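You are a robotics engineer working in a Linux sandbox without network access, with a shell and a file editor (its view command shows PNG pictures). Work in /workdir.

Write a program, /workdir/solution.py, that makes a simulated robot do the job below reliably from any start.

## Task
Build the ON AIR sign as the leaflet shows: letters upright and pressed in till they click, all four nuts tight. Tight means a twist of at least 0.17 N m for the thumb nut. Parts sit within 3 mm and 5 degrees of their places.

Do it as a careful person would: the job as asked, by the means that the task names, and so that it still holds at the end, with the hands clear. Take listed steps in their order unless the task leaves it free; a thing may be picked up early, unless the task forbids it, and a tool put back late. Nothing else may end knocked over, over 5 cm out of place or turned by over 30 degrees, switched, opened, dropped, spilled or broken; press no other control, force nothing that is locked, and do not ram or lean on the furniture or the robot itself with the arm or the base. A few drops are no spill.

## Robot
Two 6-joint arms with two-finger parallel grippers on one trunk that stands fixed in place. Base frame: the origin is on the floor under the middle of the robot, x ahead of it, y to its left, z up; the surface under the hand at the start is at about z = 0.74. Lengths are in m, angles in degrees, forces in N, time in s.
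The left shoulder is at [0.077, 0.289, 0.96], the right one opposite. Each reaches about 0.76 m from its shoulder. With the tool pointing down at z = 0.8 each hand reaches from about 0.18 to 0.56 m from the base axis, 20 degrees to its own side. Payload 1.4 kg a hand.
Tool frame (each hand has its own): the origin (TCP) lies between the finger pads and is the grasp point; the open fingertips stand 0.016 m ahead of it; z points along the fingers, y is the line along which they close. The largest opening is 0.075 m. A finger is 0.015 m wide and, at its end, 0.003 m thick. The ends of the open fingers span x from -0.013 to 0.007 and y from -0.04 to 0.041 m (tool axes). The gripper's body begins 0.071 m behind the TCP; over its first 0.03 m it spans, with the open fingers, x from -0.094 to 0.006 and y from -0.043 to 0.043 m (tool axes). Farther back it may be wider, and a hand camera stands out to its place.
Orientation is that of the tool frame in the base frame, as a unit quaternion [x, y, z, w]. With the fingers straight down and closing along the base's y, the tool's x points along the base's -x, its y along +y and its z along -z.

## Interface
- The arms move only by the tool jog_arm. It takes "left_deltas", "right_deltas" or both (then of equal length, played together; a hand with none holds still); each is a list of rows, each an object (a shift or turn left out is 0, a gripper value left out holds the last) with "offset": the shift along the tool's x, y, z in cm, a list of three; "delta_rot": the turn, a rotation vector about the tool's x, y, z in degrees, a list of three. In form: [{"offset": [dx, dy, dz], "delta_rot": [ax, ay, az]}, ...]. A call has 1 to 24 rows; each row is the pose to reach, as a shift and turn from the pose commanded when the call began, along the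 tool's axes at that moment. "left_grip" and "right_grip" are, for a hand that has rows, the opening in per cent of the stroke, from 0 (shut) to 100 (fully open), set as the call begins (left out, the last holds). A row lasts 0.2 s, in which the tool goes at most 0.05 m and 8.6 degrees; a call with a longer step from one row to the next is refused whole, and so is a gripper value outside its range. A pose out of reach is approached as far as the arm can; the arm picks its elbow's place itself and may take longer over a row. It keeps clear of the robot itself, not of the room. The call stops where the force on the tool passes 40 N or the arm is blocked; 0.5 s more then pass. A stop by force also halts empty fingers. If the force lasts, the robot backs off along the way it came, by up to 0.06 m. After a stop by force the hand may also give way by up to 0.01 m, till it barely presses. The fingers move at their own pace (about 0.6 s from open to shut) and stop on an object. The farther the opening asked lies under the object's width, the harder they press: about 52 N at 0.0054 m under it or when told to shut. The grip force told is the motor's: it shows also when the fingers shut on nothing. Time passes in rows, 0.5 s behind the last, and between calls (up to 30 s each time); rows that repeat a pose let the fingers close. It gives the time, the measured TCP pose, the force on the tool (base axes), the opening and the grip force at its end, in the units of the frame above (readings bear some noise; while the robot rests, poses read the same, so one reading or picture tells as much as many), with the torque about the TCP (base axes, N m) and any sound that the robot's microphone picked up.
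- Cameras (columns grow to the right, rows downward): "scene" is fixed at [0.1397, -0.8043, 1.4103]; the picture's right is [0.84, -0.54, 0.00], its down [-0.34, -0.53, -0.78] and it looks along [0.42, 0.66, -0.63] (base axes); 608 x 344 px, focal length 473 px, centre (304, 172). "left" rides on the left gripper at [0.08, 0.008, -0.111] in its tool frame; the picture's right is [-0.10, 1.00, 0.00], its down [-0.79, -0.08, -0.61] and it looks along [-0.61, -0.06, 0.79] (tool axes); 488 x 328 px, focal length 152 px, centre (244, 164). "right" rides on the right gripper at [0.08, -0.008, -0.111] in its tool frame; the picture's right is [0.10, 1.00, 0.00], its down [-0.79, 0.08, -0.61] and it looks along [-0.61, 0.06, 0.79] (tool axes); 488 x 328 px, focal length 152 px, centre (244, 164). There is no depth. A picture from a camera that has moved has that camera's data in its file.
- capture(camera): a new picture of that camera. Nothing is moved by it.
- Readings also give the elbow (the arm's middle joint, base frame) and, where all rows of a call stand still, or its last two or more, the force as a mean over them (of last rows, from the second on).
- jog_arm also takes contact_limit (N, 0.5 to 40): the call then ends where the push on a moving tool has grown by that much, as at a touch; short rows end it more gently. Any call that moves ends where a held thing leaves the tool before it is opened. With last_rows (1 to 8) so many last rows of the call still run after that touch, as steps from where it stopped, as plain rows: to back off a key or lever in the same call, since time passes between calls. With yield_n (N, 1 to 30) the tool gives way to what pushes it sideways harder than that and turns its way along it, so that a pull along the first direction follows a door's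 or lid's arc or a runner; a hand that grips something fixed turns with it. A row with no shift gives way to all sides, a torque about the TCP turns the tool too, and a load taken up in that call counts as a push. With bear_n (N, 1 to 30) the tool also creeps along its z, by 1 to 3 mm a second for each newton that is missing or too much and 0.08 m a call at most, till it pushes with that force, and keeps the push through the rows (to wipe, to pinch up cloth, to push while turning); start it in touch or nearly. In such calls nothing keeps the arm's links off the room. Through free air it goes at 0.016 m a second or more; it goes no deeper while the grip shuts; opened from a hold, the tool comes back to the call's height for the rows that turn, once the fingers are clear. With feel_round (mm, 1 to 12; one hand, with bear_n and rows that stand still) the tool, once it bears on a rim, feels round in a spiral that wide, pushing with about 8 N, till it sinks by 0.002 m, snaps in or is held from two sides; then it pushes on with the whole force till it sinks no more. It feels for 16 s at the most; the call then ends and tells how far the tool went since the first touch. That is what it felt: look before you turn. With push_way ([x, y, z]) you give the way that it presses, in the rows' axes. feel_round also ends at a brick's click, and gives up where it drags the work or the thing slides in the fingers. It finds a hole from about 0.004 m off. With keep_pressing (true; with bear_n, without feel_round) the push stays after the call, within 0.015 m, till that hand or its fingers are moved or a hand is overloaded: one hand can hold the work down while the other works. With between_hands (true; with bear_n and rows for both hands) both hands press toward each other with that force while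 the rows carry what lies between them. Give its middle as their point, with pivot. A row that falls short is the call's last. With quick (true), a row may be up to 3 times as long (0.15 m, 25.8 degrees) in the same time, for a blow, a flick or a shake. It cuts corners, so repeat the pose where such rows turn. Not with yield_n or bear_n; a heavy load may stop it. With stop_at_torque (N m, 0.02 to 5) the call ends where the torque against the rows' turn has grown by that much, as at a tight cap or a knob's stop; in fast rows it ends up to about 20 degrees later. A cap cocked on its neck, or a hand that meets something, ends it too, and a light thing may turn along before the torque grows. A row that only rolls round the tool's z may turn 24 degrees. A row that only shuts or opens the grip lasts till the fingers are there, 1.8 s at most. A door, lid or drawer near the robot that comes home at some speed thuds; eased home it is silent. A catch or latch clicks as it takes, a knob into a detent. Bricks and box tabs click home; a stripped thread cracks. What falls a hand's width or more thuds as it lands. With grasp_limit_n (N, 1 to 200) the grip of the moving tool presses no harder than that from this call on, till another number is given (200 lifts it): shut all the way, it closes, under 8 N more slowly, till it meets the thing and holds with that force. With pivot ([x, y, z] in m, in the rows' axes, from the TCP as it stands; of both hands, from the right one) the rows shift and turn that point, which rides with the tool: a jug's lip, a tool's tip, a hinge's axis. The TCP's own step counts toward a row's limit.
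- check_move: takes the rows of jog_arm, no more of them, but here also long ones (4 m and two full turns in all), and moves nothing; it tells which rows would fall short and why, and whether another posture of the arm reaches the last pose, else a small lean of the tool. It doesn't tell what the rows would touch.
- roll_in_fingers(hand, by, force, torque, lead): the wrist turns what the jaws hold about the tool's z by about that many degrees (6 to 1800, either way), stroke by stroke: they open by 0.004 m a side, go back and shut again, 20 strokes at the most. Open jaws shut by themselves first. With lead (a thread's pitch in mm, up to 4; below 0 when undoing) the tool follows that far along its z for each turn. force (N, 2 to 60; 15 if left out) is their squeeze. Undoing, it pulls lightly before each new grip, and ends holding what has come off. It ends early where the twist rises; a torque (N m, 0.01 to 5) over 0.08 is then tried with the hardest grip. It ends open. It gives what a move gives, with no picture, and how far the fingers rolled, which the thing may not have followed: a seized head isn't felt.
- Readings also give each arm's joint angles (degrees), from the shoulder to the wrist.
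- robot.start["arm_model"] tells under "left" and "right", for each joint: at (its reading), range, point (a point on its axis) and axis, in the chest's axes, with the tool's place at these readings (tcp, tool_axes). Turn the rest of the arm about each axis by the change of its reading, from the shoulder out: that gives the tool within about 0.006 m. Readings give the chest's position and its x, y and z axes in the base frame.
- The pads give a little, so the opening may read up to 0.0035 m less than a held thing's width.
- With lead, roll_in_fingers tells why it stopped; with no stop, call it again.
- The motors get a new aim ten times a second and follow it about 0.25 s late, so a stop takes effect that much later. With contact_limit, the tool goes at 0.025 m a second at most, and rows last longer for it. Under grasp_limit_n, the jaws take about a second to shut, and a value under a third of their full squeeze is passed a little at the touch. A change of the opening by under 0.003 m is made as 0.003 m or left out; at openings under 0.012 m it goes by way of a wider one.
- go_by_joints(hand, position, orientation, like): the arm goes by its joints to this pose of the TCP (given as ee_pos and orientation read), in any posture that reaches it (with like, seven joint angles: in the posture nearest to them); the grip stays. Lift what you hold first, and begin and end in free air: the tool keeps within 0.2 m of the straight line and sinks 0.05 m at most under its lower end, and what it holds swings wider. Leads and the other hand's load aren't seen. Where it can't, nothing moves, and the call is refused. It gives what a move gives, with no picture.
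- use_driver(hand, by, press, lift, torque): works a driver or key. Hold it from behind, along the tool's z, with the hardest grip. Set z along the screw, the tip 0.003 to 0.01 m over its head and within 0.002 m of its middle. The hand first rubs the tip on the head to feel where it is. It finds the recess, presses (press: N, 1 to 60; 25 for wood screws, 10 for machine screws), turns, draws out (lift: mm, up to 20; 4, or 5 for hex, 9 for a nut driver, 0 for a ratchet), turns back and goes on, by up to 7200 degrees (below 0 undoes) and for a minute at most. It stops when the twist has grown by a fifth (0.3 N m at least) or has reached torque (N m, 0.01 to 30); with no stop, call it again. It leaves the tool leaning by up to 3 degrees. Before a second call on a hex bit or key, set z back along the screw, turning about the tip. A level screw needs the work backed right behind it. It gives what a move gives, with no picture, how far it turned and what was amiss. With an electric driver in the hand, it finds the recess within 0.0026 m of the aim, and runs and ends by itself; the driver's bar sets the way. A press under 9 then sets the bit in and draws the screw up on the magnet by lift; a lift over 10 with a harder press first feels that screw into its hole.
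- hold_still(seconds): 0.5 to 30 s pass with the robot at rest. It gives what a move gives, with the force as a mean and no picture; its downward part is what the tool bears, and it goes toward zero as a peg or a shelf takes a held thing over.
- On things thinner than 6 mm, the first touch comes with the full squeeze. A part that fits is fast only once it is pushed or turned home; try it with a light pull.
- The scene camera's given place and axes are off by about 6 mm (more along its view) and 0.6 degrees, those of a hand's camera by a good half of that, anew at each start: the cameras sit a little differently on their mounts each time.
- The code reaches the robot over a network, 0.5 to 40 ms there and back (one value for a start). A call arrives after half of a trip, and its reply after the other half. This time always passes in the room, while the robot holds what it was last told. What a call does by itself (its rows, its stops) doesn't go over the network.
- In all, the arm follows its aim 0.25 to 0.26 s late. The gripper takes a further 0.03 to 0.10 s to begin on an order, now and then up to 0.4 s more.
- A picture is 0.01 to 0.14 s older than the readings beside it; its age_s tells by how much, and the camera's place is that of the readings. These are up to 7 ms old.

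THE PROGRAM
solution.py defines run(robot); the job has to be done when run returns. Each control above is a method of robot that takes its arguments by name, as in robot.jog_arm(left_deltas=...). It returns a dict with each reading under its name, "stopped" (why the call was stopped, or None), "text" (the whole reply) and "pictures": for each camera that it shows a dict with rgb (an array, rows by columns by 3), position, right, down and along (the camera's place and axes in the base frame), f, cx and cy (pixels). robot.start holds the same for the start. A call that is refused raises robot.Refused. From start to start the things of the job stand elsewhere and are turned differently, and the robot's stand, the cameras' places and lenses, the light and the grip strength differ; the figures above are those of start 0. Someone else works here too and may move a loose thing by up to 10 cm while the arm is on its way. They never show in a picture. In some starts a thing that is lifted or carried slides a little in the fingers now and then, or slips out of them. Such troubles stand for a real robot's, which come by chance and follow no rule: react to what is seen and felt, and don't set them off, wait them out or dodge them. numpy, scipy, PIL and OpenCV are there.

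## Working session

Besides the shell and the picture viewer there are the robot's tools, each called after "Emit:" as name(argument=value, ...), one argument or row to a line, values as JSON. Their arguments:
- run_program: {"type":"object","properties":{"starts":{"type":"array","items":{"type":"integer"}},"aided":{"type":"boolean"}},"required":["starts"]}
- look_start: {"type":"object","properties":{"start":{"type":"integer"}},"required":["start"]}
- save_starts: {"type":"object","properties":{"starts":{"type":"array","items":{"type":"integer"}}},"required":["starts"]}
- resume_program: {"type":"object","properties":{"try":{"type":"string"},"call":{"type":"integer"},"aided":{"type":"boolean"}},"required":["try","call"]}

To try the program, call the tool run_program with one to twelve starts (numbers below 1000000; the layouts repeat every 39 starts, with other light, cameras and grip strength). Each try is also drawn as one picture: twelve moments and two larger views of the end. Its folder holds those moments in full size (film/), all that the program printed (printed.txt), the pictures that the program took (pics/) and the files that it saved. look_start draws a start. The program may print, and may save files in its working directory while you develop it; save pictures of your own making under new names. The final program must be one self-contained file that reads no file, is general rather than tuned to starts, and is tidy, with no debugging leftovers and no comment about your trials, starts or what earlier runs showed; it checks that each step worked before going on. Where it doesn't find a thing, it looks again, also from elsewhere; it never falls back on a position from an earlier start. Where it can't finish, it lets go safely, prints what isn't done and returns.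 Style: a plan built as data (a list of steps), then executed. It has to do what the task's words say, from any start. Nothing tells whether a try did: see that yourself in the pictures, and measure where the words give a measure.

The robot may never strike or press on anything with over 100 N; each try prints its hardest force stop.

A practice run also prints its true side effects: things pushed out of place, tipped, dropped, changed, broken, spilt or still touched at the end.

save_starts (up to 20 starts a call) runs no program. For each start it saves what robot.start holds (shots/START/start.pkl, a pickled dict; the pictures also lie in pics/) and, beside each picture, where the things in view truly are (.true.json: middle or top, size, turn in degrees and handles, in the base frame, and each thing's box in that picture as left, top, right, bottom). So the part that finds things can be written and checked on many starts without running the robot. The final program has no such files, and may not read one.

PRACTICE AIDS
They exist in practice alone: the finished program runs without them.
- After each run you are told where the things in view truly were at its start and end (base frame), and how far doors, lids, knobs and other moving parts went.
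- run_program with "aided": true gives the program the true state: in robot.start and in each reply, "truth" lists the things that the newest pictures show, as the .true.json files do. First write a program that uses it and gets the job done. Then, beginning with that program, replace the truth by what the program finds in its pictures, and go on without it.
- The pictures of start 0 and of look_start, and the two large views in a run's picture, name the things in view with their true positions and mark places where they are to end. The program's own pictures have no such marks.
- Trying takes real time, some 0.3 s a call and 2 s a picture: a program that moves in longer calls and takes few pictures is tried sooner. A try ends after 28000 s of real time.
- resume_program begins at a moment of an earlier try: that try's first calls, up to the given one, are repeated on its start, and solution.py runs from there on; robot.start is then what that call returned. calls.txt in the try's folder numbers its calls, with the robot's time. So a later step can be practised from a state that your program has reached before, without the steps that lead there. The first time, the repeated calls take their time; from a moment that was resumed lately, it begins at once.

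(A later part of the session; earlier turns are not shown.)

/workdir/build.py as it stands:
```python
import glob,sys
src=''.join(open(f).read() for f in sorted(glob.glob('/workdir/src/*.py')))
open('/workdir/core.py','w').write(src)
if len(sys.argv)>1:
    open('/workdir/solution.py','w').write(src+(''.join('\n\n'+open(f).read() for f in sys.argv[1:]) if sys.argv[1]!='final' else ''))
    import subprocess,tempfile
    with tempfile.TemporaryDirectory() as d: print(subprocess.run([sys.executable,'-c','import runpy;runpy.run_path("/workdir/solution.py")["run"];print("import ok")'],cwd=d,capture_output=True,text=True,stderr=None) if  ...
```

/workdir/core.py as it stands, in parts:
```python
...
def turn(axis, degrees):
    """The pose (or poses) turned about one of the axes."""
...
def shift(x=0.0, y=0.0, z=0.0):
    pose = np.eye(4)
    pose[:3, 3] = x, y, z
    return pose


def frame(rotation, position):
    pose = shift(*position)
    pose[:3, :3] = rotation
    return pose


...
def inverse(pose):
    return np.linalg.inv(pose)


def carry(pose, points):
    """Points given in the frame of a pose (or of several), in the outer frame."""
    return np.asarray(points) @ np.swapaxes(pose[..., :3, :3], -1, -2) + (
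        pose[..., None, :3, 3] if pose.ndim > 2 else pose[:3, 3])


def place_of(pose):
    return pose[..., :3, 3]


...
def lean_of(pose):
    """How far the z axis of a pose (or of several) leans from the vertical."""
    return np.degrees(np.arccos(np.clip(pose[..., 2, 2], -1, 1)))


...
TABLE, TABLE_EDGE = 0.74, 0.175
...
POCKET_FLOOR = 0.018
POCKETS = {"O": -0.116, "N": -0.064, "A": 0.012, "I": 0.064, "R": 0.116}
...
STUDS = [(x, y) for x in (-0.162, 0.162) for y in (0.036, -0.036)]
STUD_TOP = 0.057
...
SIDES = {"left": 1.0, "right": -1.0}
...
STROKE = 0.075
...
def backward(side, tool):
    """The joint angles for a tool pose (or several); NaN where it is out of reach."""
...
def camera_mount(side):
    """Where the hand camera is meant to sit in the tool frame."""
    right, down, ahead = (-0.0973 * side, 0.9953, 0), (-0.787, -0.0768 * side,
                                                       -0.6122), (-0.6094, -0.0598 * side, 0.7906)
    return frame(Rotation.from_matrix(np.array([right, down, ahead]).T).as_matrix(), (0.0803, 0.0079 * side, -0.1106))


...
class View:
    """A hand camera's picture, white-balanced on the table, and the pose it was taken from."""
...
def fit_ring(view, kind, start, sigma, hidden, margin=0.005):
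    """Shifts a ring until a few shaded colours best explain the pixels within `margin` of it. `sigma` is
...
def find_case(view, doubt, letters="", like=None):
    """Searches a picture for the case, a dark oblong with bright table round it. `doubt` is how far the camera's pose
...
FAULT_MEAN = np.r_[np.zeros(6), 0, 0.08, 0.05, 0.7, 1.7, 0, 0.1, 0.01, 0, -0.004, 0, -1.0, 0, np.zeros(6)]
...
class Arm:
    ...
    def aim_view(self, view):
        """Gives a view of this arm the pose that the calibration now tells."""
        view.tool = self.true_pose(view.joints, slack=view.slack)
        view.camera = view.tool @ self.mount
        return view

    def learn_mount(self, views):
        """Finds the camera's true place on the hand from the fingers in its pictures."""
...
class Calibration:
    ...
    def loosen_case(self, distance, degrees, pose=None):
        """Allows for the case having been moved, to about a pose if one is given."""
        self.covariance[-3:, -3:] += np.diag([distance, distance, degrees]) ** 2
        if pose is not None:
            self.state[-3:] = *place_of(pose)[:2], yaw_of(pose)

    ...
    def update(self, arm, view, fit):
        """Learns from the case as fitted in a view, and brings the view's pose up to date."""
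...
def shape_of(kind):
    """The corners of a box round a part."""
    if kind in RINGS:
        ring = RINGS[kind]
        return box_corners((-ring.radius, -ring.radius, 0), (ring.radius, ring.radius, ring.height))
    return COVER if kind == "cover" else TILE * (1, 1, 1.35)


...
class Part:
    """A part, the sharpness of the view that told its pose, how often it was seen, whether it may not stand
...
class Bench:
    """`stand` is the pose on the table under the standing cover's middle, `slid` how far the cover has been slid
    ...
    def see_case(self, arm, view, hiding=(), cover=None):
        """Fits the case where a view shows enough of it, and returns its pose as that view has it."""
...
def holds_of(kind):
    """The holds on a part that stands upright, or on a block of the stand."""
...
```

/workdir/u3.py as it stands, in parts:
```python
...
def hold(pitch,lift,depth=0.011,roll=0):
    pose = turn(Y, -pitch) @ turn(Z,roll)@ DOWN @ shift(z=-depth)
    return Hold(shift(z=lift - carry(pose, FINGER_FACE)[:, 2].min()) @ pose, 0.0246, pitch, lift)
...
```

View /workdir/m.png

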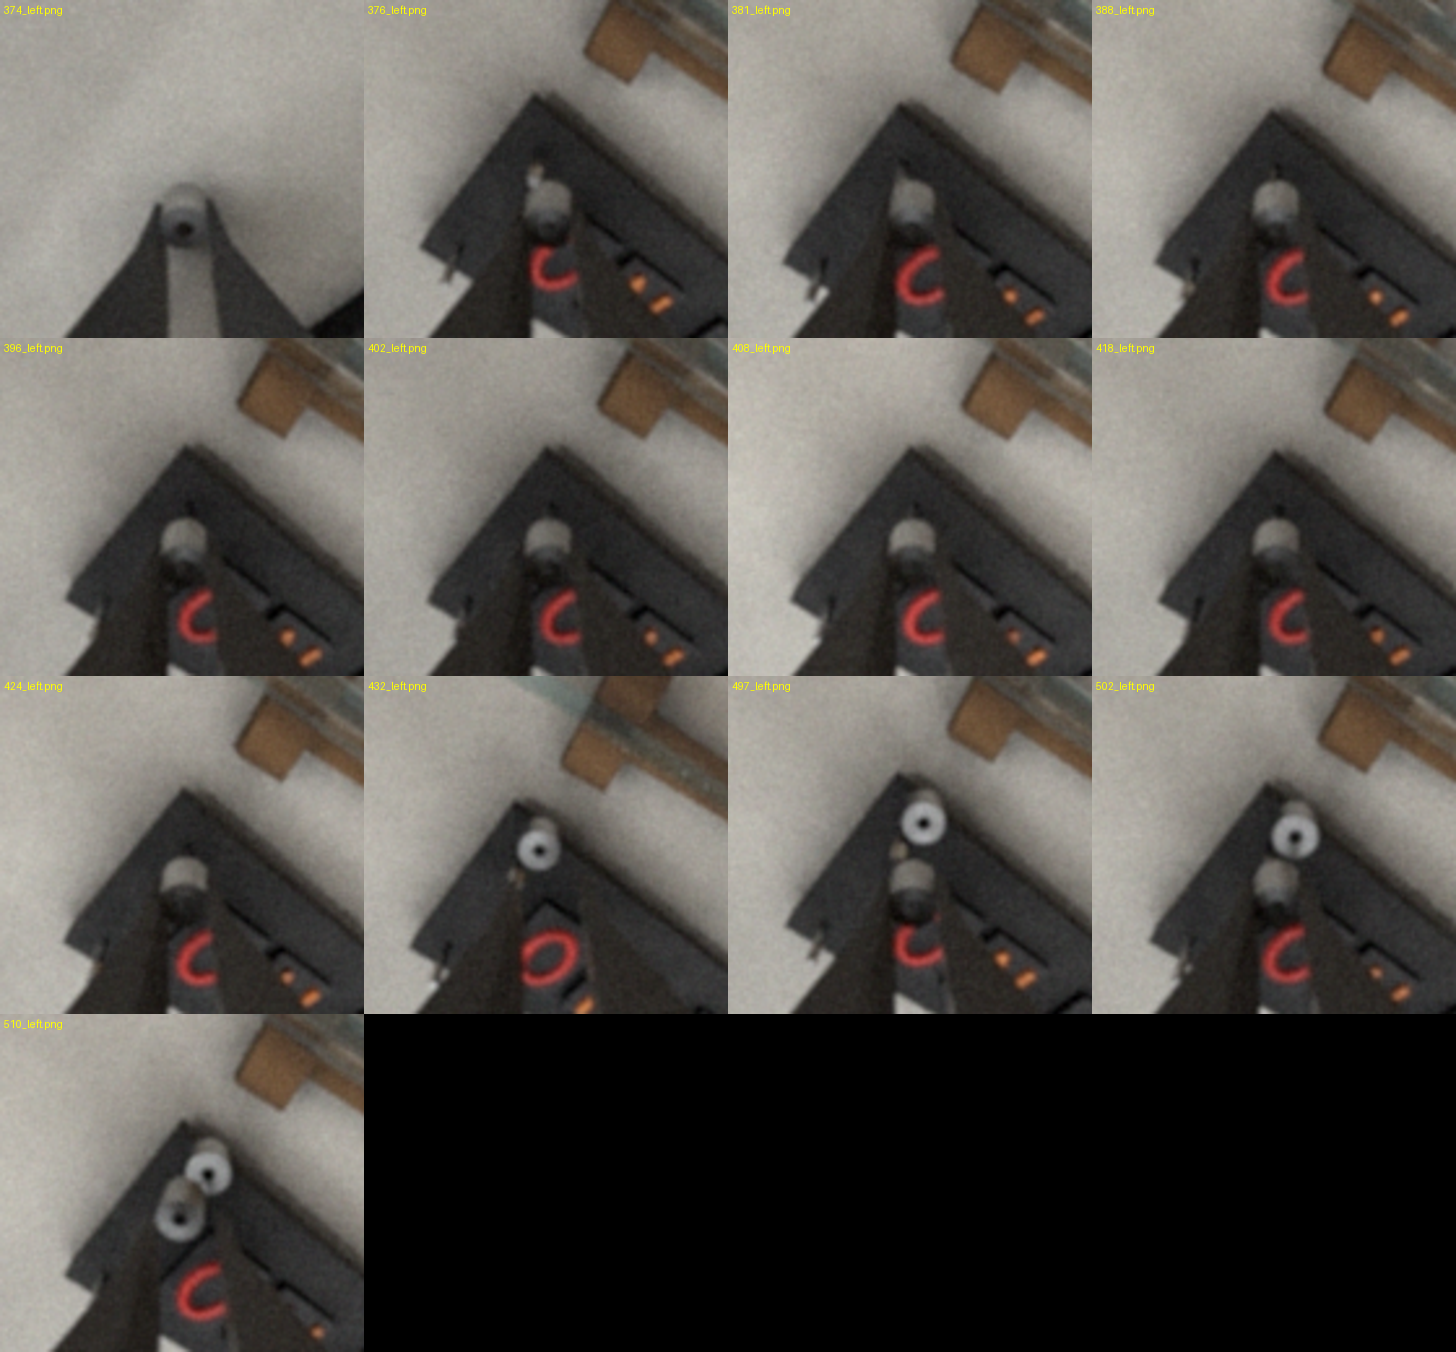

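```bash
cd /workdir && grep -n "^def \|^class " src/b_vision.py | tr '\n' ' '; echo; sed -n '/^class View/,/^class Plan/p' src/b_vision.py; sed -n '/^class Painting/,/^def find_stand/p' src/b_vision.py | head -230
```

```text
7:class View: 92:class Marks: 105:def facing_along(sight): 110:def outline(view, pose, corners, image, hidden, spacing, **options): 118:def letter_marks(view, letter, hidden, offset=(0, 0, 0), contrast=0.15): 129:def measure(view, pose, marks, reach): 168:class Fit: 180:def spread(shift_sigma, turn_sigma): 185:def fit_pose(view, marks_at, start, covariance, reaches=(4, 2, 1.5)): 211:def fit_fingers(view, covariance): 221:def fit_tile(view, letter, start, covariance, hidden, blurs=(1.5, 0.7, 0, 0, 0)): 259:class Painting: 271:def fit_ring(view, kind, start, sigma, hidden, margin=0.005): 318:def is_ring(kind, painting, expected=False): 333:def ring_on_stud(kind, stud, view, case): 348:def fit_case(view, start, covariance, letters, others, reaches, covered=False): 368:class Plan: 387:def stencil(reach, cell, yaw=0.0): 395:def mean_under(image, mask): 400:def find_case(view, doubt, letters="", like=None): 422:def hue_of(rgb): 427:def saturation_of(rgb): 431:def peaks(score, least, spacing, most): 438:def letter_stencil(letter, cell, yaw): 445:def find_tiles(view, letters, hidden, astray=False): 472:def find_rings(view, kind, hidden, expected=()): 502:def fit_cover(view, corners, start, covariance, others, reaches, darkest=0.0): 510:def find_stand(views): 527:def find_rack(view, start, others, play): 541:def find_leaflet(views, nearest): 
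class View:
    """A hand camera's picture, white-balanced on the table, and the pose it was taken from."""

    def __init__(self, picture, camera, tool, opening, joints=None, slack=0.0):
        self.camera, self.tool, self.opening, self.joints, self.slack = camera, tool, opening, joints, slack
        self.focus = picture["f"]
        self.centre = np.array([picture["cx"], picture["cy"]]) - 0.5
        raw = np.asarray(picture["rgb"], np.float32)
        self.height, self.width = raw.shape[:2]
        self.gripper = np.zeros(raw.shape[:2], np.uint8)
        for shape in [on_finger(FINGER, sign, opening) for sign in (-1, 1)] + [GRIPPER_BODY]:
            self.blot(self.gripper, carry(tool, shape))
        self.rgb = raw / self.table_colour(raw)
        self.grey = self.rgb.mean(axis=2)

    def table_colour(self, raw):
        grid = np.mgrid[0.2:0.72:0.01, -0.6:0.6:0.01, TABLE:TABLE + 0.001].reshape(3, -1).T
        pixels = self.project(grid)
        pixels = pixels[self.sees(pixels, self.gripper)]
        colours = self.sample(raw, pixels) if len(pixels) > 30 else raw[::4, ::4].reshape(-1, 3)
        low, high = np.percentile(colours.min(axis=1), (60, 90))
        bright = (colours.min(axis=1) >= low) & (colours.min(axis=1) <= high)
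        return np.maximum(np.median(colours[bright], axis=0), 40).astype(np.float32)

    def project(self, points):
        local = (np.asarray(points) - place_of(self.camera)) @ self.camera[:3, :3]
        depth = local[..., 2:]
        pixels = np.clip(local[..., :2] / np.maximum(depth, 1e-4) * self.focus, -1e4, 1e4) + self.centre
        return np.where(depth > 0.01, pixels, -1e4)

    def window(self, points):
        """The pixels of a box round some points, and their lines of sight."""
        outer = self.project(points).clip(-50, (self.width + 50, self.height + 50))
        pixels = np.stack(np.meshgrid(*(np.arange(int(a) - 1, int(b) + 3)
                                        for a, b in zip(outer.min(axis=0), outer.max(axis=0)))), axis=-1)
        rays = np.dstack([(pixels - self.centre) / self.focus, np.ones(pixels.shape[:2])]) @ self.camera[:3, :3].T
        return pixels, rays / norm(rays)[..., None]

    def sees(self, pixels, hidden, border=2):
        column, row = np.moveaxis(np.rint(pixels).astype(int), -1, 0)
        inside = (column >= border) & (column < self.width - border) & (row >= border) & (row < self.height - border)
        return inside & (hidden[row.clip(0, self.height - 1), column.clip(0, self.width - 1)] == 0)

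    def sharpness(self, point):
        """Pixels per millimetre on a level surface at a point, in the worse direction."""
        pixels = self.project(point + np.array([(0, 0, 0), (1e-3, 0, 0), (0, 1e-3, 0)]))
        return np.linalg.svd(pixels[1:] - pixels[0], compute_uv=False)[1]

    def blot(self, mask, corners, border=2):
        """Marks a convex thing in a mask."""
        pixels = self.project(corners)
        if pixels.min() < -5e3:
            pixels = self.project(np.linspace(corners[:, None], corners, 24).reshape(-1, 3))
            pixels = pixels[pixels.min(axis=1) > -5e3]
        if len(pixels):
            hull = cv2.convexHull(np.rint(pixels).astype(np.int32))
            cv2.fillConvexPoly(mask, hull, 1)
            cv2.polylines(mask, [hull], True, 1, 2 * border + 1)

    def hiding(self, shapes):
        """The mask of what the gripper and these convex things hide."""
        mask = self.gripper.copy()
        for corners in shapes:
            self.blot(mask, corners)
        return mask

    @staticmethod
    def sample(image, pixels):
        flat = pixels.reshape(-1, 2).astype(np.float32)
        rows = np.resize(flat, (len(flat) // 1024 + 1, 1024, 2))
        values = cv2.remap(image, rows, None, cv2.INTER_CUBIC, borderMode=cv2.BORDER_REPLICATE)
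        return values.reshape((-1,) + image.shape[2:])[:len(flat)].reshape(pixels.shape[:-1] + image.shape[2:])

    def colour(self, rgb):
        """How strongly each pixel shows a colour; greys give zero."""
        direction = np.array(rgb, np.float32) - np.mean(rgb, dtype=np.float32)
        return self.rgb @ (direction / (direction @ direction))

    def tint(self):
        """The pale blue-green cast that the cover gives to what lies behind it."""
        red, green, blue = np.moveaxis(self.rgb, -1, 0)
        return (green - red) / (green + red + 0.2) * 10 * (np.abs(blue - green) < 0.1)


@dataclass
class Marks:
    """Points on lines of a thing, in its own frame. A line of no width is an edge that is bright on
    the right of its direction; one with a width is a bright stripe, flat or round like a tube."""
    points: np.ndarray
    directions: np.ndarray
    image: np.ndarray
    hidden: np.ndarray
    width: float = 0.0
    contrast: float = 0.15
    noise: float = 0.5
    round: bool = False


def facing_along(sight):
    """Axes of which the third points along a line of sight."""
    return Rotation.align_vectors([sight], [(0, 0, 1)])[0].as_matrix()


def outline(view, pose, corners, image, hidden, spacing, **options):
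    """Marks round the silhouette of a convex thing that is brighter than what lies behind it."""
    eye = carry(inverse(pose), place_of(view.camera))
    ahead = (corners - eye) @ facing_along(eye.clip(corners.min(axis=0), corners.max(axis=0)) - eye)
    order = cv2.convexHull((ahead[:, :2] / ahead[:, 2:]).astype(np.float32), returnPoints=False).ravel()
    return Marks(*along(corners[np.append(order, order[0])], spacing), image, hidden, **options)


def letter_marks(view, letter, hidden, offset=(0, 0, 0), contrast=0.15):
    """Marks along a letter's tubes, clear of where they meet."""
    lines = [along(line, 0.003) for line in STROKES[letter]]
    points, directions = (np.vstack(part) for part in zip(*lines))
    offsets = points[None] - points[:, None]
    across = norm(np.cross(offsets, directions[:, None]))
    alone = ~((norm(offsets) < 1.4 * TUBE_WIDTH) & (across > 0.5 * TUBE_WIDTH)).any(axis=1)
    return Marks(points[alone] + offset, directions[alone], view.colour(LETTER_COLOURS[letter]), hidden,
                 TUBE_WIDTH, contrast, round=True)


def measure(view, pose, marks, reach):
    """Looks across each mark for its line. Returns the marks' points that are in view, their normals
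    in the picture, where along the normal the line lies, and whether one was there."""
    points = carry(pose, marks.points)
    directions = marks.directions @ pose[:3, :3].T
    pixels = view.project(points)
    tangents = view.project(points + 1e-3 * directions) - pixels
    tangents /= norm(tangents)[:, None] + 1e-9
    normals = tangents[:, ::-1] * (-1, 1)
    sideways = np.cross(directions, place_of(view.camera) - points if marks.round else pose[:3, 2])
    sideways *= marks.width / 2 / (norm(sideways)[:, None] + 1e-9)
    half = np.abs(((view.project(points + sideways) - pixels) * normals).sum(axis=1))
    keep = np.ones(len(points), bool)
    for sign in (-1, 0, 1):
        keep &= view.sees(pixels + sign * normals * (half + 1)[:, None], marks.hidden)
    pixels, tangents, normals, half = pixels[keep], tangents[keep], normals[keep], half[keep]
    steps = np.arange(-2 * reach - 1, 2 * reach + 2) / 2

    def slope(offset):
        distances = (steps + offset[:, None])[..., None, None] * normals[:, None, None]
        strip = pixels[:, None, None] + distances + np.array([-0.7, 0, 0.7])[:, None] * tangents[:, None, None]
        return sum(weight * view.sample(marks.image, strip + gap * normals[:, None, None]).mean(axis=2)
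                   for gap, weight in ((-1.3, -0.5), (-0.6, -0.5), (0.6, 0.5), (1.3, 0.5)))

    if not keep.any():
        return marks.points[keep], normals, np.zeros(0), np.zeros(0, bool)
    half = np.maximum(half, 0.9) if marks.width else half
    response = (slope(-half) - slope(half)) / 2 if marks.width else slope(half)
    best = (response * np.exp(-0.5 * (steps / (1.2 * reach)) ** 2))[:, 1:-1].argmax(axis=1) + 1
    rows = np.arange(len(best))
    for _ in range(2):
        best = (best + np.argmax([response[rows, best + k] for k in (-1, 0, 1)], axis=0) - 1).clip(1, len(steps) - 2)
    before, peak, after = (response[rows, best + k] for k in (-1, 0, 1))
    offset = steps[best] + 0.25 * (after - before) / np.maximum(2 * peak - before - after, 1e-6)
    found = (peak > marks.contrast) & (peak >= before) & (peak >= after)
    return marks.points[keep], normals, (pixels * normals).sum(axis=1) + np.where(found, offset, 0), found


@dataclass
class Fit:
    """A fitted pose, what the picture tells of it (in its own axes), and per group of marks how many
    were in view and how many of those agree."""
    pose: np.ndarray
    information: np.ndarray
    seen: np.ndarray
    agreed: np.ndarray

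    def share(self, groups=slice(None)):
        return self.agreed[groups].sum() / max(self.seen[groups].sum(), 1)


def spread(shift_sigma, turn_sigma):
    """The covariance of a pose from standard deviations along and about its axes."""
    return np.diag(np.r_[np.broadcast_to(shift_sigma, 3), np.broadcast_to(turn_sigma, 3)] ** 2.0)


def fit_pose(view, marks_at, start, covariance, reaches=(4, 2, 1.5)):
    """Moves a thing from its expected pose until its marks lie on the lines in the picture."""
    pose, prior = start, inverse(covariance)
    probes = np.array([1e-5] * 3 + [1e-2] * 3)
    for reach in reaches:
        groups = marks_at(pose, reach)
        measured = [measure(view, pose, marks, reach) for marks in groups]
        points, normals, targets, found = (np.concatenate(part) for part in zip(*measured))
        group = np.repeat(np.arange(len(groups)), [len(part[0]) for part in measured])
        noise = np.array([marks.noise for marks in groups])[group]

        def errors(at):
            return targets - (view.project(carry(at, points)) * normals).sum(axis=1)

        for scale in (reach, reach / 2, reach / 4, reach / 4):
            error = errors(pose)
            slopes = np.array([error - errors(pose @ small_motion(step)) for step in np.diag(probes)]).T / probes
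            weights = found / noise ** 2 / (1 + (error / max(scale, 0.4)) ** 2) ** 2
            information = slopes.T @ (slopes * weights[:, None])
            pull = slopes.T @ (weights * error) - prior @ as_step(inverse(start) @ pose)
            pose = pose @ small_motion(np.linalg.solve(information + prior, pull))
    agreed = found & (np.abs(errors(pose)) < 0.8)
    return Fit(pose, information, np.bincount(group, minlength=len(groups)),
               np.bincount(group[agreed], minlength=len(groups)))


def fit_fingers(view, covariance):
    """Where the fingers truly are, as seen by their own camera."""
    nothing = np.zeros_like(view.gripper)
    marks = []
    for sign in (-1, 1):
        for line, way in ((FINGER_FRONT, -sign), (FINGER_BACK, sign)):
            marks.append(Marks(*along(on_finger(line, sign, view.opening)[::way], 0.003), view.grey, nothing))
    return fit_pose(view, lambda pose, reach: marks, view.tool, covariance, (8, 4, 2, 1.5))


def fit_tile(view, letter, start, covariance, hidden, blurs=(1.5, 0.7, 0, 0, 0)):
    """Moves a tile until its letter, drawn as round tubes, best explains the picture's colour. Returns
    its pose, or None where the picture does not show that letter."""
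    pixels, rays = view.window(carry(start, TILE * (1.2, 1.2, 1.5)))
    beads = np.vstack([along(line, 0.0008)[0] for line in STROKES[letter]] + STROKES[letter])
    seen, colour = view.sees(pixels, hidden), view.sample(view.colour(LETTER_COLOURS[letter]), pixels)
    pose, prior, probes = start, inverse(covariance), np.array([1e-4] * 3 + [0.2] * 3)
    solid_angle = norm(np.cross(rays[0, 1] - rays[0, 0], rays[1, 0] - rays[0, 0]))
    pixel = norm(place_of(start - view.camera)) * np.sqrt(solid_angle)

    def gaps_at(at):
        offsets = carry(at, beads) - place_of(view.camera)
        return np.sqrt((norm(offsets) ** 2 - (rays @ offsets.T) ** 2).min(axis=-1).clip(0))

    def drawn(gaps, blur):
        return cv2.GaussianBlur(np.clip((TUBE_WIDTH / 2 - gaps) / pixel + 0.5, 0, 1), (0, 0), np.hypot(blur, 0.8))

    for blur in blurs:
        gaps = gaps_at(pose)
        tubes, use = drawn(gaps, blur), seen & (gaps < TUBE_WIDTH + (1 + blur) * pixel)
        if tubes[use].sum() < max(0.5 * tubes.sum(), 8):
            return None
        shown = (cv2.GaussianBlur(colour, (0, 0), blur) if blur else colour)[use]
        shading = tubes[..., None] * (pixels - np.average(pixels[use], axis=0, weights=tubes[use]))
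        layers = np.dstack([tubes, shading, drawn(gaps - 0.3 * pixel, blur) - tubes,
                            drawn(gaps, blur + 0.5) - tubes, seen])[use]
        shares = np.linalg.lstsq(layers, shown, rcond=None)[0]
        error = shown - layers @ shares
        slopes = shares[0] * np.array([(drawn(gaps_at(pose @ small_motion(step)), blur) - tubes)[use]
                                       for step in np.diag(probes)]).T / probes
        slopes -= layers @ np.linalg.lstsq(layers, slopes, rcond=None)[0]
        weighted = slopes.T / (error ** 2 + 2 * error.var() + 1e-4) / 3
        pull = weighted @ error - prior @ as_step(inverse(start) @ pose)
        pose = pose @ small_motion(np.linalg.solve(weighted @ slopes + prior, pull))
    return pose if shares[0] > 0.25 and error.var() < 0.16 * shown.var() else None


@dataclass
class Painting:
    """A ring's fitted pose, the colours of its bore, top and wall and of the ground round it, how much
    that ground varies, and the share of the contrast that is left unexplained."""
    pose: np.ndarray
    bore: np.ndarray
    top: np.ndarray
    wall: np.ndarray
< truncated lines 261-335 >
...np.abs(behind[:, :2]) < CASE[-1, :2] - 0.001).all(axis=1) | (kind == "nut")]
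    top, ground = (pixels[view.sees(pixels, view.gripper)]
                   for pixels in (view.project(carry(case, ring)) for ring in (top, ground)))
    if min(len(top), len(ground)) < 8 or view.sharpness(carry(case, (*STUDS[stud], height))) < 0.33:
        return None
    return bool(np.percentile(view.sample(image, top), 30) - np.percentile(view.sample(image, ground), 30) > 0.15)


def fit_case(view, start, covariance, letters, others, reaches, covered=False):
    """The first group of marks is the case's outline. One for each pocket follows: its gold pads, or
    its tile if it is among `letters`. `others` are the corners of things that may hide them."""
    darkness, gold, hidden = -view.grey, view.rgb[..., 0].copy(), view.hiding(others)
    crossing = np.repeat(np.eye(3)[:2], len(PADS), axis=0)
    tubes = {letter: letter_marks(view, letter, hidden, (POCKETS[letter], 0, POCKET_FLOOR), 0.06 if covered else 0.15)
             for letter in letters}

    def marks_at(pose, reach):
        tiles = [carry(pose @ shift(POCKETS[letter], 0, POCKET_FLOOR), TILE) for letter in letters]
        behind = view.hiding(others + tiles)
        marks = [outline(view, pose, CASE, darkness, behind, 0.008, contrast=0.2, noise=0.7)]
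        for letter, x in POCKETS.items() if reach <= 4 else ():
            pads = Marks(np.tile(PADS + (x, 0, 0), (2, 1)), crossing, gold, behind, PAD_WIDTH, noise=0.15)
            marks.append(tubes.get(letter, pads))
        return marks

    return fit_pose(view, marks_at, start, covariance, reaches)


class Plan:
class Painting:
    """A ring's fitted pose, the colours of its bore, top and wall and of the ground round it, how much
    that ground varies, and the share of the contrast that is left unexplained."""
    pose: np.ndarray
    bore: np.ndarray
    top: np.ndarray
    wall: np.ndarray
    ground: np.ndarray
    clutter: float
    unexplained: float


def fit_ring(view, kind, start, sigma, hidden, margin=0.005):
    """Shifts a ring until a few shaded colours best explain the pixels within `margin` of it. `sigma` is
    how far it may be off along its own axes. Returns None where it is hidden."""
    ring, offset = RINGS[kind], np.zeros(3)
    if not view.sees(view.project(carry(start, (0, 0, ring.height))), hidden):
        return None
    pixels, rays = view.window(carry(start, np.vstack([circle(ring.radius + 0.009, z, 8) for z in (0, ring.height)])))
    eye, rays = carry(inverse(start), place_of(view.camera)), rays @ start[:3, :3]
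    visible, picture = view.sees(pixels, hidden), view.sample(view.rgb, pixels)

    def within(radius, distance):
        return special.ndtr((radius - distance) / (0.8 * np.hypot(*np.gradient(distance)) + 1e-9))

    def layers_at(at):
        top, foot = ((eye - at)[:2] + rays[..., :2] * (z - (eye - at)[2]) / rays[..., 2:]
                     for z in (ring.height, ring.waist))
        down = foot - top
        nearest = norm(top + down * np.clip(-(top * down).sum(-1) / ((down ** 2).sum(-1) + 1e-12), 0, 1)[..., None])
        bore, face, body = within(ring.bore, norm(top)), within(ring.radius, norm(top)), within(ring.radius, nearest)
        near = within(ring.radius + margin, nearest if margin > 0 else norm(top)) > 0.3
        return np.dstack([bore, face - bore, (body - face).clip(0), 1 - body]), near, (top + foot) / 2 / ring.radius

    def shaded(layers, spots, sectors):
        return np.hstack([layers, 0.5 * spots * layers[:, 1:2], sectors * layers[:, 3:]])

    def best_colours(layers, rgb):
        return np.linalg.solve(layers.T @ layers + 0.1 * np.eye(layers.shape[1]), layers.T @ rgb)

    for _ in range(6):
        layers, near, spots = layers_at(offset)
        use = near & visible
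        if use.sum() < max(0.4 * near.sum(), 12):
            return None
        mean, spots = picture[use].mean(axis=0), spots[use]
        sectors = special.softmax(spots / norm(spots)[:, None] @ circle(12, 0, 10)[:, :2].T, axis=1) - 0.1
        rgb, layers = picture[use] - mean, shaded(layers[use], spots, sectors)
        colours = best_colours(layers, rgb)
        error = (rgb - layers @ colours).ravel()
        slopes = np.array([((shaded(layers_at(offset + step)[0][use], spots, sectors) - layers) @ colours).ravel()
                           for step in 1e-4 * np.eye(3)]) / 1e-4
        weighted = slopes / (error ** 2 + 2 * error.var() + 1e-4) / 3
        prior = 1 / np.broadcast_to(sigma, 3) ** 2
        offset = offset + np.linalg.solve(weighted @ slopes.T + np.diag(prior), weighted @ error - prior * offset)
    contrast = rgb - sectors @ best_colours(sectors, rgb)
    return Painting(start @ shift(*offset), *(mean + colours[:4]), colours[6:].std(), error.var() / contrast.var())


def is_ring(kind, painting, expected=False):
    """Whether a painting shows a ring of this kind. Less will do where one is expected, and the floor
    may show beside one that stands near the table's edge."""
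    if painting is None or painting.ground.mean() < 0.3 or saturation_of(painting.ground) > 0.17 + 0.1 * expected:
        return False
    top, clutter = painting.top, painting.clutter * (painting.pose[0, 3] > TABLE_EDGE + 0.05)
    doubt = painting.unexplained + (-0.15 if expected else clutter)
    if kind == "nut":
        vivid = np.ptp(top) > 0.16 and saturation_of(top) > 0.1 + 2 * saturation_of(painting.ground) * (not expected)
        glaring = top.min() > 0.95 and top[:2].min() > top[2] + 0.08
        return doubt < 0.55 and (vivid and 32 < hue_of(top) < 80 or glaring)
    pale = top.mean() > 0.25 and saturation_of(top) < 0.33 + 0.1 * expected and saturation_of(painting.wall) < 0.3
    return pale and doubt - clutter < 0.27 and doubt + 0.5 * max(painting.bore.mean() / top.mean(), 0.1) < 0.55


def ring_on_stud(kind, stud, view, case):
    """Whether a stud carries a ring, judged where its top would stand out from the case; None if the
    view does not tell."""
    height, image = (COVER_SEAT, view.grey) if kind == "sleeve" else (NUT_SEAT + 0.013, view.colour(BRASS))
    top, ground = (carry(shift(*STUDS[stud]), circle(*ring)) for ring in ((0.0065, height), (0.014, CASE_TOP)))
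    eye = carry(inverse(case), place_of(view.camera))
    behind = eye + (top - eye) * (CASE_TOP - eye[2]) / (height - eye[2])
    top = top[(np.abs(behind[:, :2]) < CASE[-1, :2] - 0.001).all(axis=1) | (kind == "nut")]
    top, ground = (pixels[view.sees(pixels, view.gripper)]
                   for pixels in (view.project(carry(case, ring)) for ring in (top, ground)))
    if min(len(top), len(ground)) < 8 or view.sharpness(carry(case, (*STUDS[stud], height))) < 0.33:
        return None
    return bool(np.percentile(view.sample(image, top), 30) - np.percentile(view.sample(image, ground), 30) > 0.15)


def fit_case(view, start, covariance, letters, others, reaches, covered=False):
    """The first group of marks is the case's outline. One for each pocket follows: its gold pads, or
    its tile if it is among `letters`. `others` are the corners of things that may hide them."""
    darkness, gold, hidden = -view.grey, view.rgb[..., 0].copy(), view.hiding(others)
    crossing = np.repeat(np.eye(3)[:2], len(PADS), axis=0)
    tubes = {letter: letter_marks(view, letter, hidden, (POCKETS[letter], 0, POCKET_FLOOR), 0.06 if covered else 0.15)
             for letter in letters}

    def marks_at(pose, reach):
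        tiles = [carry(pose @ shift(POCKETS[letter], 0, POCKET_FLOOR), TILE) for letter in letters]
        behind = view.hiding(others + tiles)
        marks = [outline(view, pose, CASE, darkness, behind, 0.008, contrast=0.2, noise=0.7)]
        for letter, x in POCKETS.items() if reach <= 4 else ():
            pads = Marks(np.tile(PADS + (x, 0, 0), (2, 1)), crossing, gold, behind, PAD_WIDTH, noise=0.15)
            marks.append(tubes.get(letter, pads))
        return marks

    return fit_pose(view, marks_at, start, covariance, reaches)


class Plan:
    """A view redrawn from above, at a height or at those that a function gives; rows run along x and columns along
    y."""

    def __init__(self, view, z, cell, low=(0.12, -0.72), high=(0.88, 0.72)):
        self.view, self.cell, self.low = view, cell, np.array(low)
        x, y = np.meshgrid(*(np.arange(a, b, cell, np.float32) for a, b in zip(low, high)), indexing="ij")
        self.points = np.dstack([x, y, z(np.dstack([x, y])) if callable(z) else np.full_like(x, z)])
        self.pixels = view.project(self.points).astype(np.float32)
        self.seen = view.sees(self.pixels, view.gripper)

    def draw(self, image):
        return cv2.remap(image, self.pixels, None, cv2.INTER_LINEAR, borderMode=cv2.BORDER_REPLICATE)

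    def pose(self, index, yaw=0.0):
        """The pose on the table under a cell."""
        return shift(*(self.low + self.cell * np.array(index)), TABLE) @ turn(Z, yaw)


def stencil(reach, cell, yaw=0.0):
    """The cells of a square round a thing's middle, as x and y in the thing's turned frame."""
    steps = np.arange(-round(reach / cell), round(reach / cell) + 1) * cell
    x, y = np.meshgrid(steps, steps, indexing="ij")
    c, s = np.cos(np.radians(yaw)), np.sin(np.radians(yaw))
    return c * x + s * y, c * y - s * x


def mean_under(image, mask):
    """The mean of an image under a mask, for every place of the mask."""
    return cv2.filter2D(image, -1, (mask / mask.sum()).astype(np.float32), borderType=cv2.BORDER_CONSTANT)


def find_case(view, doubt, letters="", like=None):
    """Searches a picture for the case, a dark oblong with bright table round it. `doubt` is how far the camera's pose
    may be off, as a share of its worst. The pockets tell the case's ends apart, unless it is known to lie `like` a
    pose."""
    plan = Plan(view, TABLE + CASE_TOP / 2, 0.006)
    dark = (np.clip((0.55 - plan.draw(view.grey)) / 0.15, -1, 1) * plan.seen).astype(np.float32)
    guesses = []
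    for yaw, scale in itertools.product(range(0, 180, 5), (1 - 0.12 * doubt, 1, 1 + 0.12 * doubt)):
        x, y = stencil(0.24, plan.cell, yaw)
        outside = np.maximum(np.abs(x) - CASE[-1, 0] * scale, np.abs(y) - CASE[-1, 1] * scale)
        score = mean_under(dark, outside < 0) - mean_under(dark, (outside > 0.006) & (outside < 0.03))
        index = np.unravel_index(score.argmax(), score.shape)
        guesses.append((score.max(), plan.pose(index, yaw)))
    pose = max(guesses, key=lambda guess: guess[0])[1]
    covariance = spread((0.02, 0.02, 0.001 + 0.03 * doubt), (0.3 + 4 * doubt, 0.3 + 4 * doubt, 5))
    fits = [fit_case(view, pose @ turn(Z, flip), covariance, letters, [], (12, 8, 5, 3, 2, 1.5)) for flip in (0, 180)]
    worse, better = sorted(
        fits, key=lambda fit: fit.agreed[1:].sum() if like is None else fit.pose[:3, X] @ like[:3, X])
    told_apart = like is not None or better.agreed[1:].sum() >= worse.agreed[1:].sum() + 6
    return better if told_apart and better.agreed[1:].sum() >= 14 and better.share() > 0.6 else None


def hue_of(rgb):
    red, green, blue = np.moveaxis(np.asarray(rgb), -1, 0)
    return np.degrees(np.arctan2(np.sqrt(3) * (green - blue), 2 * red - green - blue))


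def saturation_of(rgb):
    return np.ptp(rgb) / max(np.max(rgb), 0.05)


def peaks(score, least, spacing, most):
    """The cells of the highest local maxima."""
    top = (score > least) & (score >= cv2.dilate(score, np.ones((2 * spacing + 1,) * 2, np.uint8)))
    return np.argwhere(top)[np.argsort(-score[top])[:most]]


@functools.lru_cache(None)
def letter_stencil(letter, cell, yaw):
    x, y = stencil(0.024, cell, yaw)
    strokes = np.vstack([along(line, 0.001)[0] for line in STROKES[letter]])
    gap = np.hypot(x[..., None] - strokes[:, 0], y[..., None] - strokes[:, 1]).min(axis=-1)
    return np.exp(-0.5 * (gap / (0.55 * TUBE_WIDTH)) ** 2).astype(np.float32)


def find_tiles(view, letters, hidden, astray=False):
    """The tiles of these letters clear of `hidden`, as (letter, pose) pairs: those that lie flat on the
    table, or those astray, which may lie higher and aslant."""
    level, covariance = (0.015, spread(0.015, 12)) if astray else (0.0, spread((0.004, 0.004, 0.001), (0.3, 0.3, 8)))
    plan, found = Plan(view, TABLE + level + TUBE_HEIGHT, 0.002), []
    rgb, disc = plan.draw(view.rgb), np.hypot(*stencil(0.024, plan.cell)) < 0.024
    hue, vivid = hue_of(rgb), view.sees(plan.pixels, hidden) & (np.ptp(rgb, axis=2) > 0.16)
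    dark = mean_under((rgb.min(axis=2) < 0.42).astype(np.float32), disc)
    for letter in letters:
        own = vivid & (np.abs(wrapped(hue - hue_of(LETTER_COLOURS[letter]))) < (40 if letter in "IR" else 16))
        share = cv2.GaussianBlur(mean_under(own.astype(np.float32), disc), (0, 0), 2)
        around = mean_under(own.astype(np.float32), np.abs(np.hypot(*stencil(0.05, plan.cell)) - 0.042) < 0.007)
        colour = np.pad(plan.draw(view.colour(LETTER_COLOURS[letter])), 20)
        for row, column in peaks((share - 2 * around) * (dark > 0.25), 0.08, 12, 4):
            matches = np.array([cv2.matchTemplate(colour[row + 3:row + 38, column + 3:column + 38],
                                                  letter_stencil(letter, plan.cell, yaw), cv2.TM_CCOEFF_NORMED)
                                for yaw in range(0, 360, 10)])
            turns, down, across = np.unravel_index(matches.argmax(), matches.shape)
            guess = shift(z=level) @ plan.pose((row + down - 5, column + across - 5), 10 * turns)
            likely = matches.max() > 0.5 and view.sharpness(place_of(guess)) > 0.22
            pose = fit_tile(view, letter, guess, covariance, hidden) if likely else None
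            if pose is not None:
                found.append((letter, pose))
                break
    return found


def find_rings(view, kind, hidden, expected=()):
    """The rings of a kind that stand on the table clear of `hidden`, as (kind, pose) pairs. `expected` are
    the poses at which some were last seen."""
    ring, found = RINGS[kind], []
    plan = Plan(view, TABLE + ring.height, 0.0015, (TABLE_EDGE - 0.02, -0.68), (0.86, 0.68))
    radius = np.hypot(*stencil(0.024, plan.cell))
    bright = mean_under((plan.draw(view.rgb).min(axis=2) > 0.4) + np.float32(0.5) * ~plan.seen, radius > 0.016)
    clear, light, near = view.sees(plan.pixels, hidden), plan.draw(view.grey), np.hypot(*stencil(0.009, plan.cell))
    sectors = [(near > 0.005) & (near < 0.009) & (stencil(0.009, plan.cell, yaw)[0] > 0.005)
               for yaw in range(0, 360, 60)]
    bored = np.min([mean_under(light, sector) for sector in sectors], axis=0) - mean_under(light, near < 0.002)
    if kind == "nut":
        brass = plan.draw(view.colour(BRASS)).clip(0, 0.5)
        brassy = mean_under(brass, (radius > ring.bore) & (radius < ring.radius)) - mean_under(brass, radius > 0.018)
        spots = np.vstack([peaks(bored * clear * (brassy > 0.05), 0.05, 8, 10), peaks(brassy * clear, 0.1, 8, 20)])
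    else:
        spots = peaks(bored * clear, 0.03, 8, 30)
```

```bash
cd /workdir && python3 build.py >/dev/null && cat > off1.py <<'E'
from core import *
import json,glob,sys
from PIL import Image
np.set_printoptions(precision=1,suppress=True,linewidth=200)
def load(R,n,side):
    j=json.load(open(f'{R}/pics/{n:03d}_{side}.json'));j['rgb']=np.array(Image.open(f'{R}/pics/{n:03d}_{side}.png').convert('RGB'))
    cam=frame(Rotation.from_matrix(np.array([j['right'],j['down'],j['along']]).T).as_matrix(),j['position'])
    return j,cam@inverse(camera_mount(SIDES[side]))
class FA(Arm):
    def __init__(s,name):
        s.name,s.side=name,SIDES[name];s.fault=FAULT_MEAN.copy();s.mount=camera_mount(s.side);s.slack=0;s.load=None;s.lead=np.zeros(6)
    def view(s,R,n,opening):
        j,tool=load(R,n,s.name);s.joints=backward(s.side,tool);s.opening=opening
        return View(j,s.tool@s.mount,s.tool,opening,s.joints,0)
def numbers(R,side): return sorted(int(f.split('/')[-1].split('_')[0]) for f in glob.glob(f'{R}/pics/*_{side}.json'))
def survey(R,case):
    arms=[FA('left'),FA('right')];b=Bench(arms);b.calibration.loosen_case(0,0,case);b.case=case
    for a in arms:
        vs=[a.view(R,n,STROKE) for n in numbers(R,a.name)[1:10]]
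        a.learn_mount(vs[:6])
        fits=[(find_case(a.aim_view(v),1,like=case),v) for v in vs[3:6]]
        fit,first=max((p for p in fits if p[0]),key=lambda p:p[0].agreed.sum())
        b.calibration.update(a,first,fit);b.case=b.calibration.case
        for v in vs[::-1]:
            if v is not first: b.see_case(a,a.aim_view(v))
    return arms,b
if __name__=='__main__':
    R='runs/098_start248';arms,b=survey(R,shift(.475,-.104,TABLE)@turn(Z,-91));a=arms[0]
    b.fitted=[Part(l,shift(x,0,POCKET_FLOOR)) for l,x in POCKETS.items()]
    for n in (374,376,381,388,396,402,408,418,424,432,497,502,510):
        v=a.view(R,n,.0165 if n not in(432,510) else .023)
        if n==374:
            print('lean',180-lean_of(v.tool));hold=min(holds_of('sleeve'),key=lambda h:abs(h.pose[2,0]-v.tool[2,0]));felt=inverse(hold.pose);print(hold.pitch,1000*place_of(felt))
            pose=felt
        start=v.tool@felt
        p=fit_ring(v,'sleeve',start,np.where(np.abs(felt[1,:3])>.7,.0005,(.003,.003,.0003)),v.gripper,-0.001)
        if p: pose=inverse(v.tool)@p.pose
        c=b.see_case(a,v,[carry(v.tool@pose,shape_of('sleeve'))]);ok=c is not None;c=c if ok else b.case
        print(n,'gauge',1000*place_of(inverse(felt)@pose),p and round(p.unexplained,2),'felt from stud',1000*(place_of(v.tool@felt)-carry(c,(*STUDS[0],STUD_TOP))),ok,1000*place_of(c-b.case))
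E
python3 off1.py
```

```text
lean 5.0835497299980545
-5 [-1.1  0.  23.3]
374 gauge [-1.  -0.2 -0. ] 0.13 felt from stud [-176.5  -29.3  -54.1] True [ 1.   0.5 -0.8]
376 gauge [-0.6  0.3 -0. ] 0.42 felt from stud [ 2.1 -4.7 15.6] False [0. 0. 0.]
381 gauge [-0.8 -0.  -0. ] 0.21 felt from stud [-1.6 -5.3  3.7] True [0.9 0.6 1.6]
388 gauge [-0.8  0.1 -0. ] 0.21 felt from stud [ 0.8 -0.2 12.2] False [0. 0. 0.]
396 gauge [-0.7  0.5 -0. ] 0.22 felt from stud [-1.7  2.   9.4] False [0. 0. 0.]
402 gauge [-0.6  0.5 -0. ] 0.3 felt from stud [-0.1  1.4  9. ] False [0. 0. 0.]
408 gauge [-0.8  0.4 -0. ] 0.26 felt from stud [-0.1  1.1 10.3] False [0. 0. 0.]
418 gauge [-0.7 -0.  -0. ] 0.28 felt from stud [ 1.9  3.2 13.4] False [0. 0. 0.]
424 gauge [-0.9  0.1 -0. ] 0.37 felt from stud [0.9 3.  8.5] False [0. 0. 0.]
432 gauge [ 1.4 -0.4 -0. ] 0.87 felt from stud [15.7 -4.9 19.3] False [0. 0. 0.]
497 gauge [-0.4  0.  -0.1] 0.32 felt from stud [ 0.2 -5.6 16.9] False [0. 0. 0.]
502 gauge [ 0.5 -0.1 -0. ] 0.2 felt from stud [ 0.3 -1.7  7.3] False [0. 0. 0.]
510 gauge [ 0.  -0.6  0. ] 0.72 felt from stud [-1.4 -0.2  7.3] False [0. 0. 0.]
```

```bash
cd /workdir && sed -n 400,433p runs/098_start248/calls.txt | tr '\n' '|'; echo; sed -n '/^JOINT_LOW/,$p' src/a_geometry.py | head -90; cat probe.py; python3 - <<'E'
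from off1 import *
R='runs/098_start248'
for n in (376,381,388,396,402,408,418,424,432,497,502,510):
    j,t=load(R,n,'left');print(n,backward(1,t),1000*place_of(t))
E
```

```text
400 666.2 s capture|401 669.7 s jog_arm|402 669.7 s capture|403 673.9 s jog_arm|404 673.9 s capture|405 677.1 s jog_arm|406 678.9 s jog_arm|407 678.9 s capture|408 682.2 s jog_arm|409 682.2 s capture|410 684.8 s jog_arm|411 684.8 s capture|412 687.2 s jog_arm|413 687.2 s capture|414 690.6 s jog_arm|415 690.7 s capture|416 694.7 s jog_arm|417 694.7 s capture|418 698.2 s jog_arm|419 713.4 s jog_arm|420 713.4 s capture|421 715.8 s jog_arm|422 717.5 s jog_arm|423 719.5 s jog_arm|424 720.6 s jog_arm|425 722.5 s jog_arm|426 723.8 s jog_arm|427 723.8 s capture|428 726.9 s jog_arm|429 726.9 s capture|430 728.2 s jog_arm|431 729.9 s jog_arm|432 731.8 s jog_arm|433 732.8 s jog_arm|
JOINT_LOW = np.array([-100.0, -88, 19, -88, 2, -118])
JOINT_HIGH = np.array([100.0, 118, 175, 88, 178, 118])
DOWN = turn(Y, 180)
STROKE = 0.075


def foot_of(side):
    return np.array([0.06, 0.3 * side, 0.96])


def forward(side, joints):
    """The tool pose, and the places of shoulder, elbow, wrist pitch and wrist yaw."""
    q = np.moveaxis(np.asarray(joints, float), -1, 0)
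    shoulder = shift(*foot_of(side)) @ turn(Z, -side * q[0]) @ shift(0.02)
    elbow = shoulder @ turn(Y, q[1]) @ shift(*UPPER_ARM)
    pitch = elbow @ turn(Y, q[2] - 90) @ shift(*FOREARM)
    yaw = pitch @ turn(Y, q[3] - 90) @ shift(*WRIST)
    tool = yaw @ turn(X, side * (q[4] - 90)) @ turn(Z, side * q[5]) @ shift(*HAND) @ DOWN
    return tool, np.stack([place_of(link) for link in (shoulder, elbow, pitch, yaw)], axis=-2)


def backward(side, tool):
    """The joint angles for a tool pose (or several); NaN where it is out of reach."""
    wrist = tool @ DOWN @ inverse(shift(*HAND))
    x, y, z = np.moveaxis(place_of(wrist) - foot_of(side), -1, 0)
    heading = np.degrees(np.arctan2(y, x))
    local = turn(Z, -heading) @ wrist
    yaw = np.arcsin(np.clip(-local[..., 1, 2], -1, 1))
    pitch = np.arctan2(local[..., 0, 2], local[..., 2, 2])
    roll = np.arctan2(local[..., 1, 0], local[..., 1, 1])
    out, up = np.hypot(x, y) - 0.02 - WRIST[2] * np.sin(pitch), z - WRIST[2] * np.cos(pitch)
    upper, fore = norm(UPPER_ARM), norm(FOREARM)
    cosine = (out ** 2 + up ** 2 - upper ** 2 - fore ** 2) / (2 * upper * fore)
    bend = np.arccos(np.where(np.abs(cosine) < 1, cosine, np.nan))
    shoulder = np.degrees(np.arctan2(out, up) - np.arctan2(fore * np.sin(bend), upper + fore * cosine))
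    elbow = np.degrees(bend + np.arctan2(FOREARM[2], FOREARM[0]))
    return np.stack([-side * heading, shoulder, elbow, np.degrees(pitch) - shoulder - elbow + 180,
                     90 + side * np.degrees(yaw), side * np.degrees(roll)], axis=-1)


def joint_room(joints):
    """Degrees left to the nearest joint limit; negative where a pose cannot be reached."""
    room = np.minimum(joints - JOINT_LOW, JOINT_HIGH - joints).min(axis=-1)
    return np.nan_to_num(room, nan=-99.0)


def strain(joints):
    """How awkward postures are; infinite where they cannot be taken."""
    room = joint_room(joints)
    cost = np.clip(10 - room, 0, 10) * 0.3 + np.clip(50 - joints[..., 2], 0,
                                                     50) ** 2 * 0.008 + np.abs(joints[..., 5]) / 200
    return np.where(room > 2, cost, np.inf)


def gravity_load(side, joints):
    """The torque of the arm's own weight on each joint, roughly."""
    tool, links = forward(side, joints)
    shoulder, elbow, pitch, yaw = np.moveaxis(links, -2, 0)
    middles = [(shoulder + elbow) / 2, (elbow + pitch) / 2, (pitch + yaw) / 2, yaw + 0.06 * tool[..., :3, 2]]
    weights = [11.8, 9.8, 3.9, 8.8]
    heading = turn(Z, -side * np.asarray(joints)[..., 0])
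    outward, across = heading[..., :3, 0], heading[..., :3, 1]
    load = np.zeros(np.shape(joints))
    for joint, pivot in enumerate((shoulder, elbow, pitch)):
        lever = sum(w * (middle - pivot) for w, middle in zip(weights[joint:], middles[joint:]))
        load[..., joint + 1] = (lever * outward).sum(-1)
    yaw_axis = np.cross(across, (pitch - yaw) / norm(WRIST))
    load[..., 4] = side * (np.cross(middles[3] - yaw, (0, 0, -weights[3])) * yaw_axis).sum(-1)
    return load


def camera_mount(side):
    """Where the hand camera is meant to sit in the tool frame."""
    right, down, ahead = (-0.0973 * side, 0.9953, 0), (-0.787, -0.0768 * side,
                                                       -0.6122), (-0.6094, -0.0598 * side, 0.7906)
    return frame(Rotation.from_matrix(np.array([right, down, ahead]).T).as_matrix(), (0.0803, 0.0079 * side, -0.1106))


# A finger's outline in the tool frame, with y counted outward from its gripping face.
FINGER_FRONT = np.array([(5.9, 3.5, 10), (6.2, 4.7, 2), (5.2, 7.4, -9), (6.5, 8.9, -17), (6.0, 14.5, -29),
                         (6.0, 20.8, -44)]) / 1000
FINGER_BACK = np.array([(-6.3, 0.2, 14), (-11.7, 0.2, 8), (-18.4, 0.2, 0), (-29.4, 1.0, -12),
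                        (-39.8, 1.7, -23.5)]) / 1000
FINGER = np.array([(-8, 0, 17), (5, 0, 17), (-8, 3, 17), (5, 3, 17), (6, 22, -43), (6, 26, -71), (6, 0, -71),
                   (-94, 0, -71), (-94, 26, -71)]) / 1000
GRIPPER_BODY = box_corners((-0.094, -0.043, -0.101), (0.007, 0.043, -0.060))


def on_finger(points, sign, opening):
    """Points of a finger's outline in the tool frame, for the finger on one side."""
def run(robot):
    s=robot.start
    print({k:s[k] for k in s if k.startswith('right_') and k.split('_',1)[1] in('ee_pos','orientation','wrist_force','gripper_width','joint angles','grip_force')})
    print([l for l in s['text'].split('\n') if 'reach' in l or 'stopped' in l or 'heard' in l])
    r=robot.capture(camera='scene')
    for t in r['truth']:
        if t['name'] in('clear cover','sign case'): print(t['name'],t['centre'],t['yaw'],t['tilt'],t['foot_top_z'])
376 [  36.3   64.3   40.6   75.2   97.3 -102.5] [516.1  44.1 835.9]
381 [  36.1   62.6   45.9   70.9   97.3 -103.3] [515.9  45.9 826.8]
388 [  35.7   61.    47.9   70.1   97.6 -103.1] [517.   51.  832.6]
396 [  35.6   60.8   48.8   69.8   97.3 -102.7] [514.6  53.2 829.7]
402 [  35.5   61.1   48.4   69.8   97.3 -103. ] [516.2  52.6 829.3]
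408 [  35.6   61.    48.3   69.9   97.3 -102.6] [516.1  52.3 830.6]
418 [  35.4   61.    47.7   70.5   97.7 -103.3] [518.   54.3 833.7]
424 [  35.3   61.    48.7   69.5   97.4 -102.9] [517.1  54.3 828.8]
432 [  35.4   66.4   35.9   76.    98.3 -104.2] [531.7  46.  839.8]
497 [  36.1   63.6   41.7   74.6   97.1 -103.1] [517.   45.5 837.3]
502 [  35.7   61.    48.9   69.    97.3 -103.4] [516.4  49.6 827.6]
510 [  35.9   64.5   42.2   74.5   97.7 -103.2] [515.5  50.3 827.7]
```

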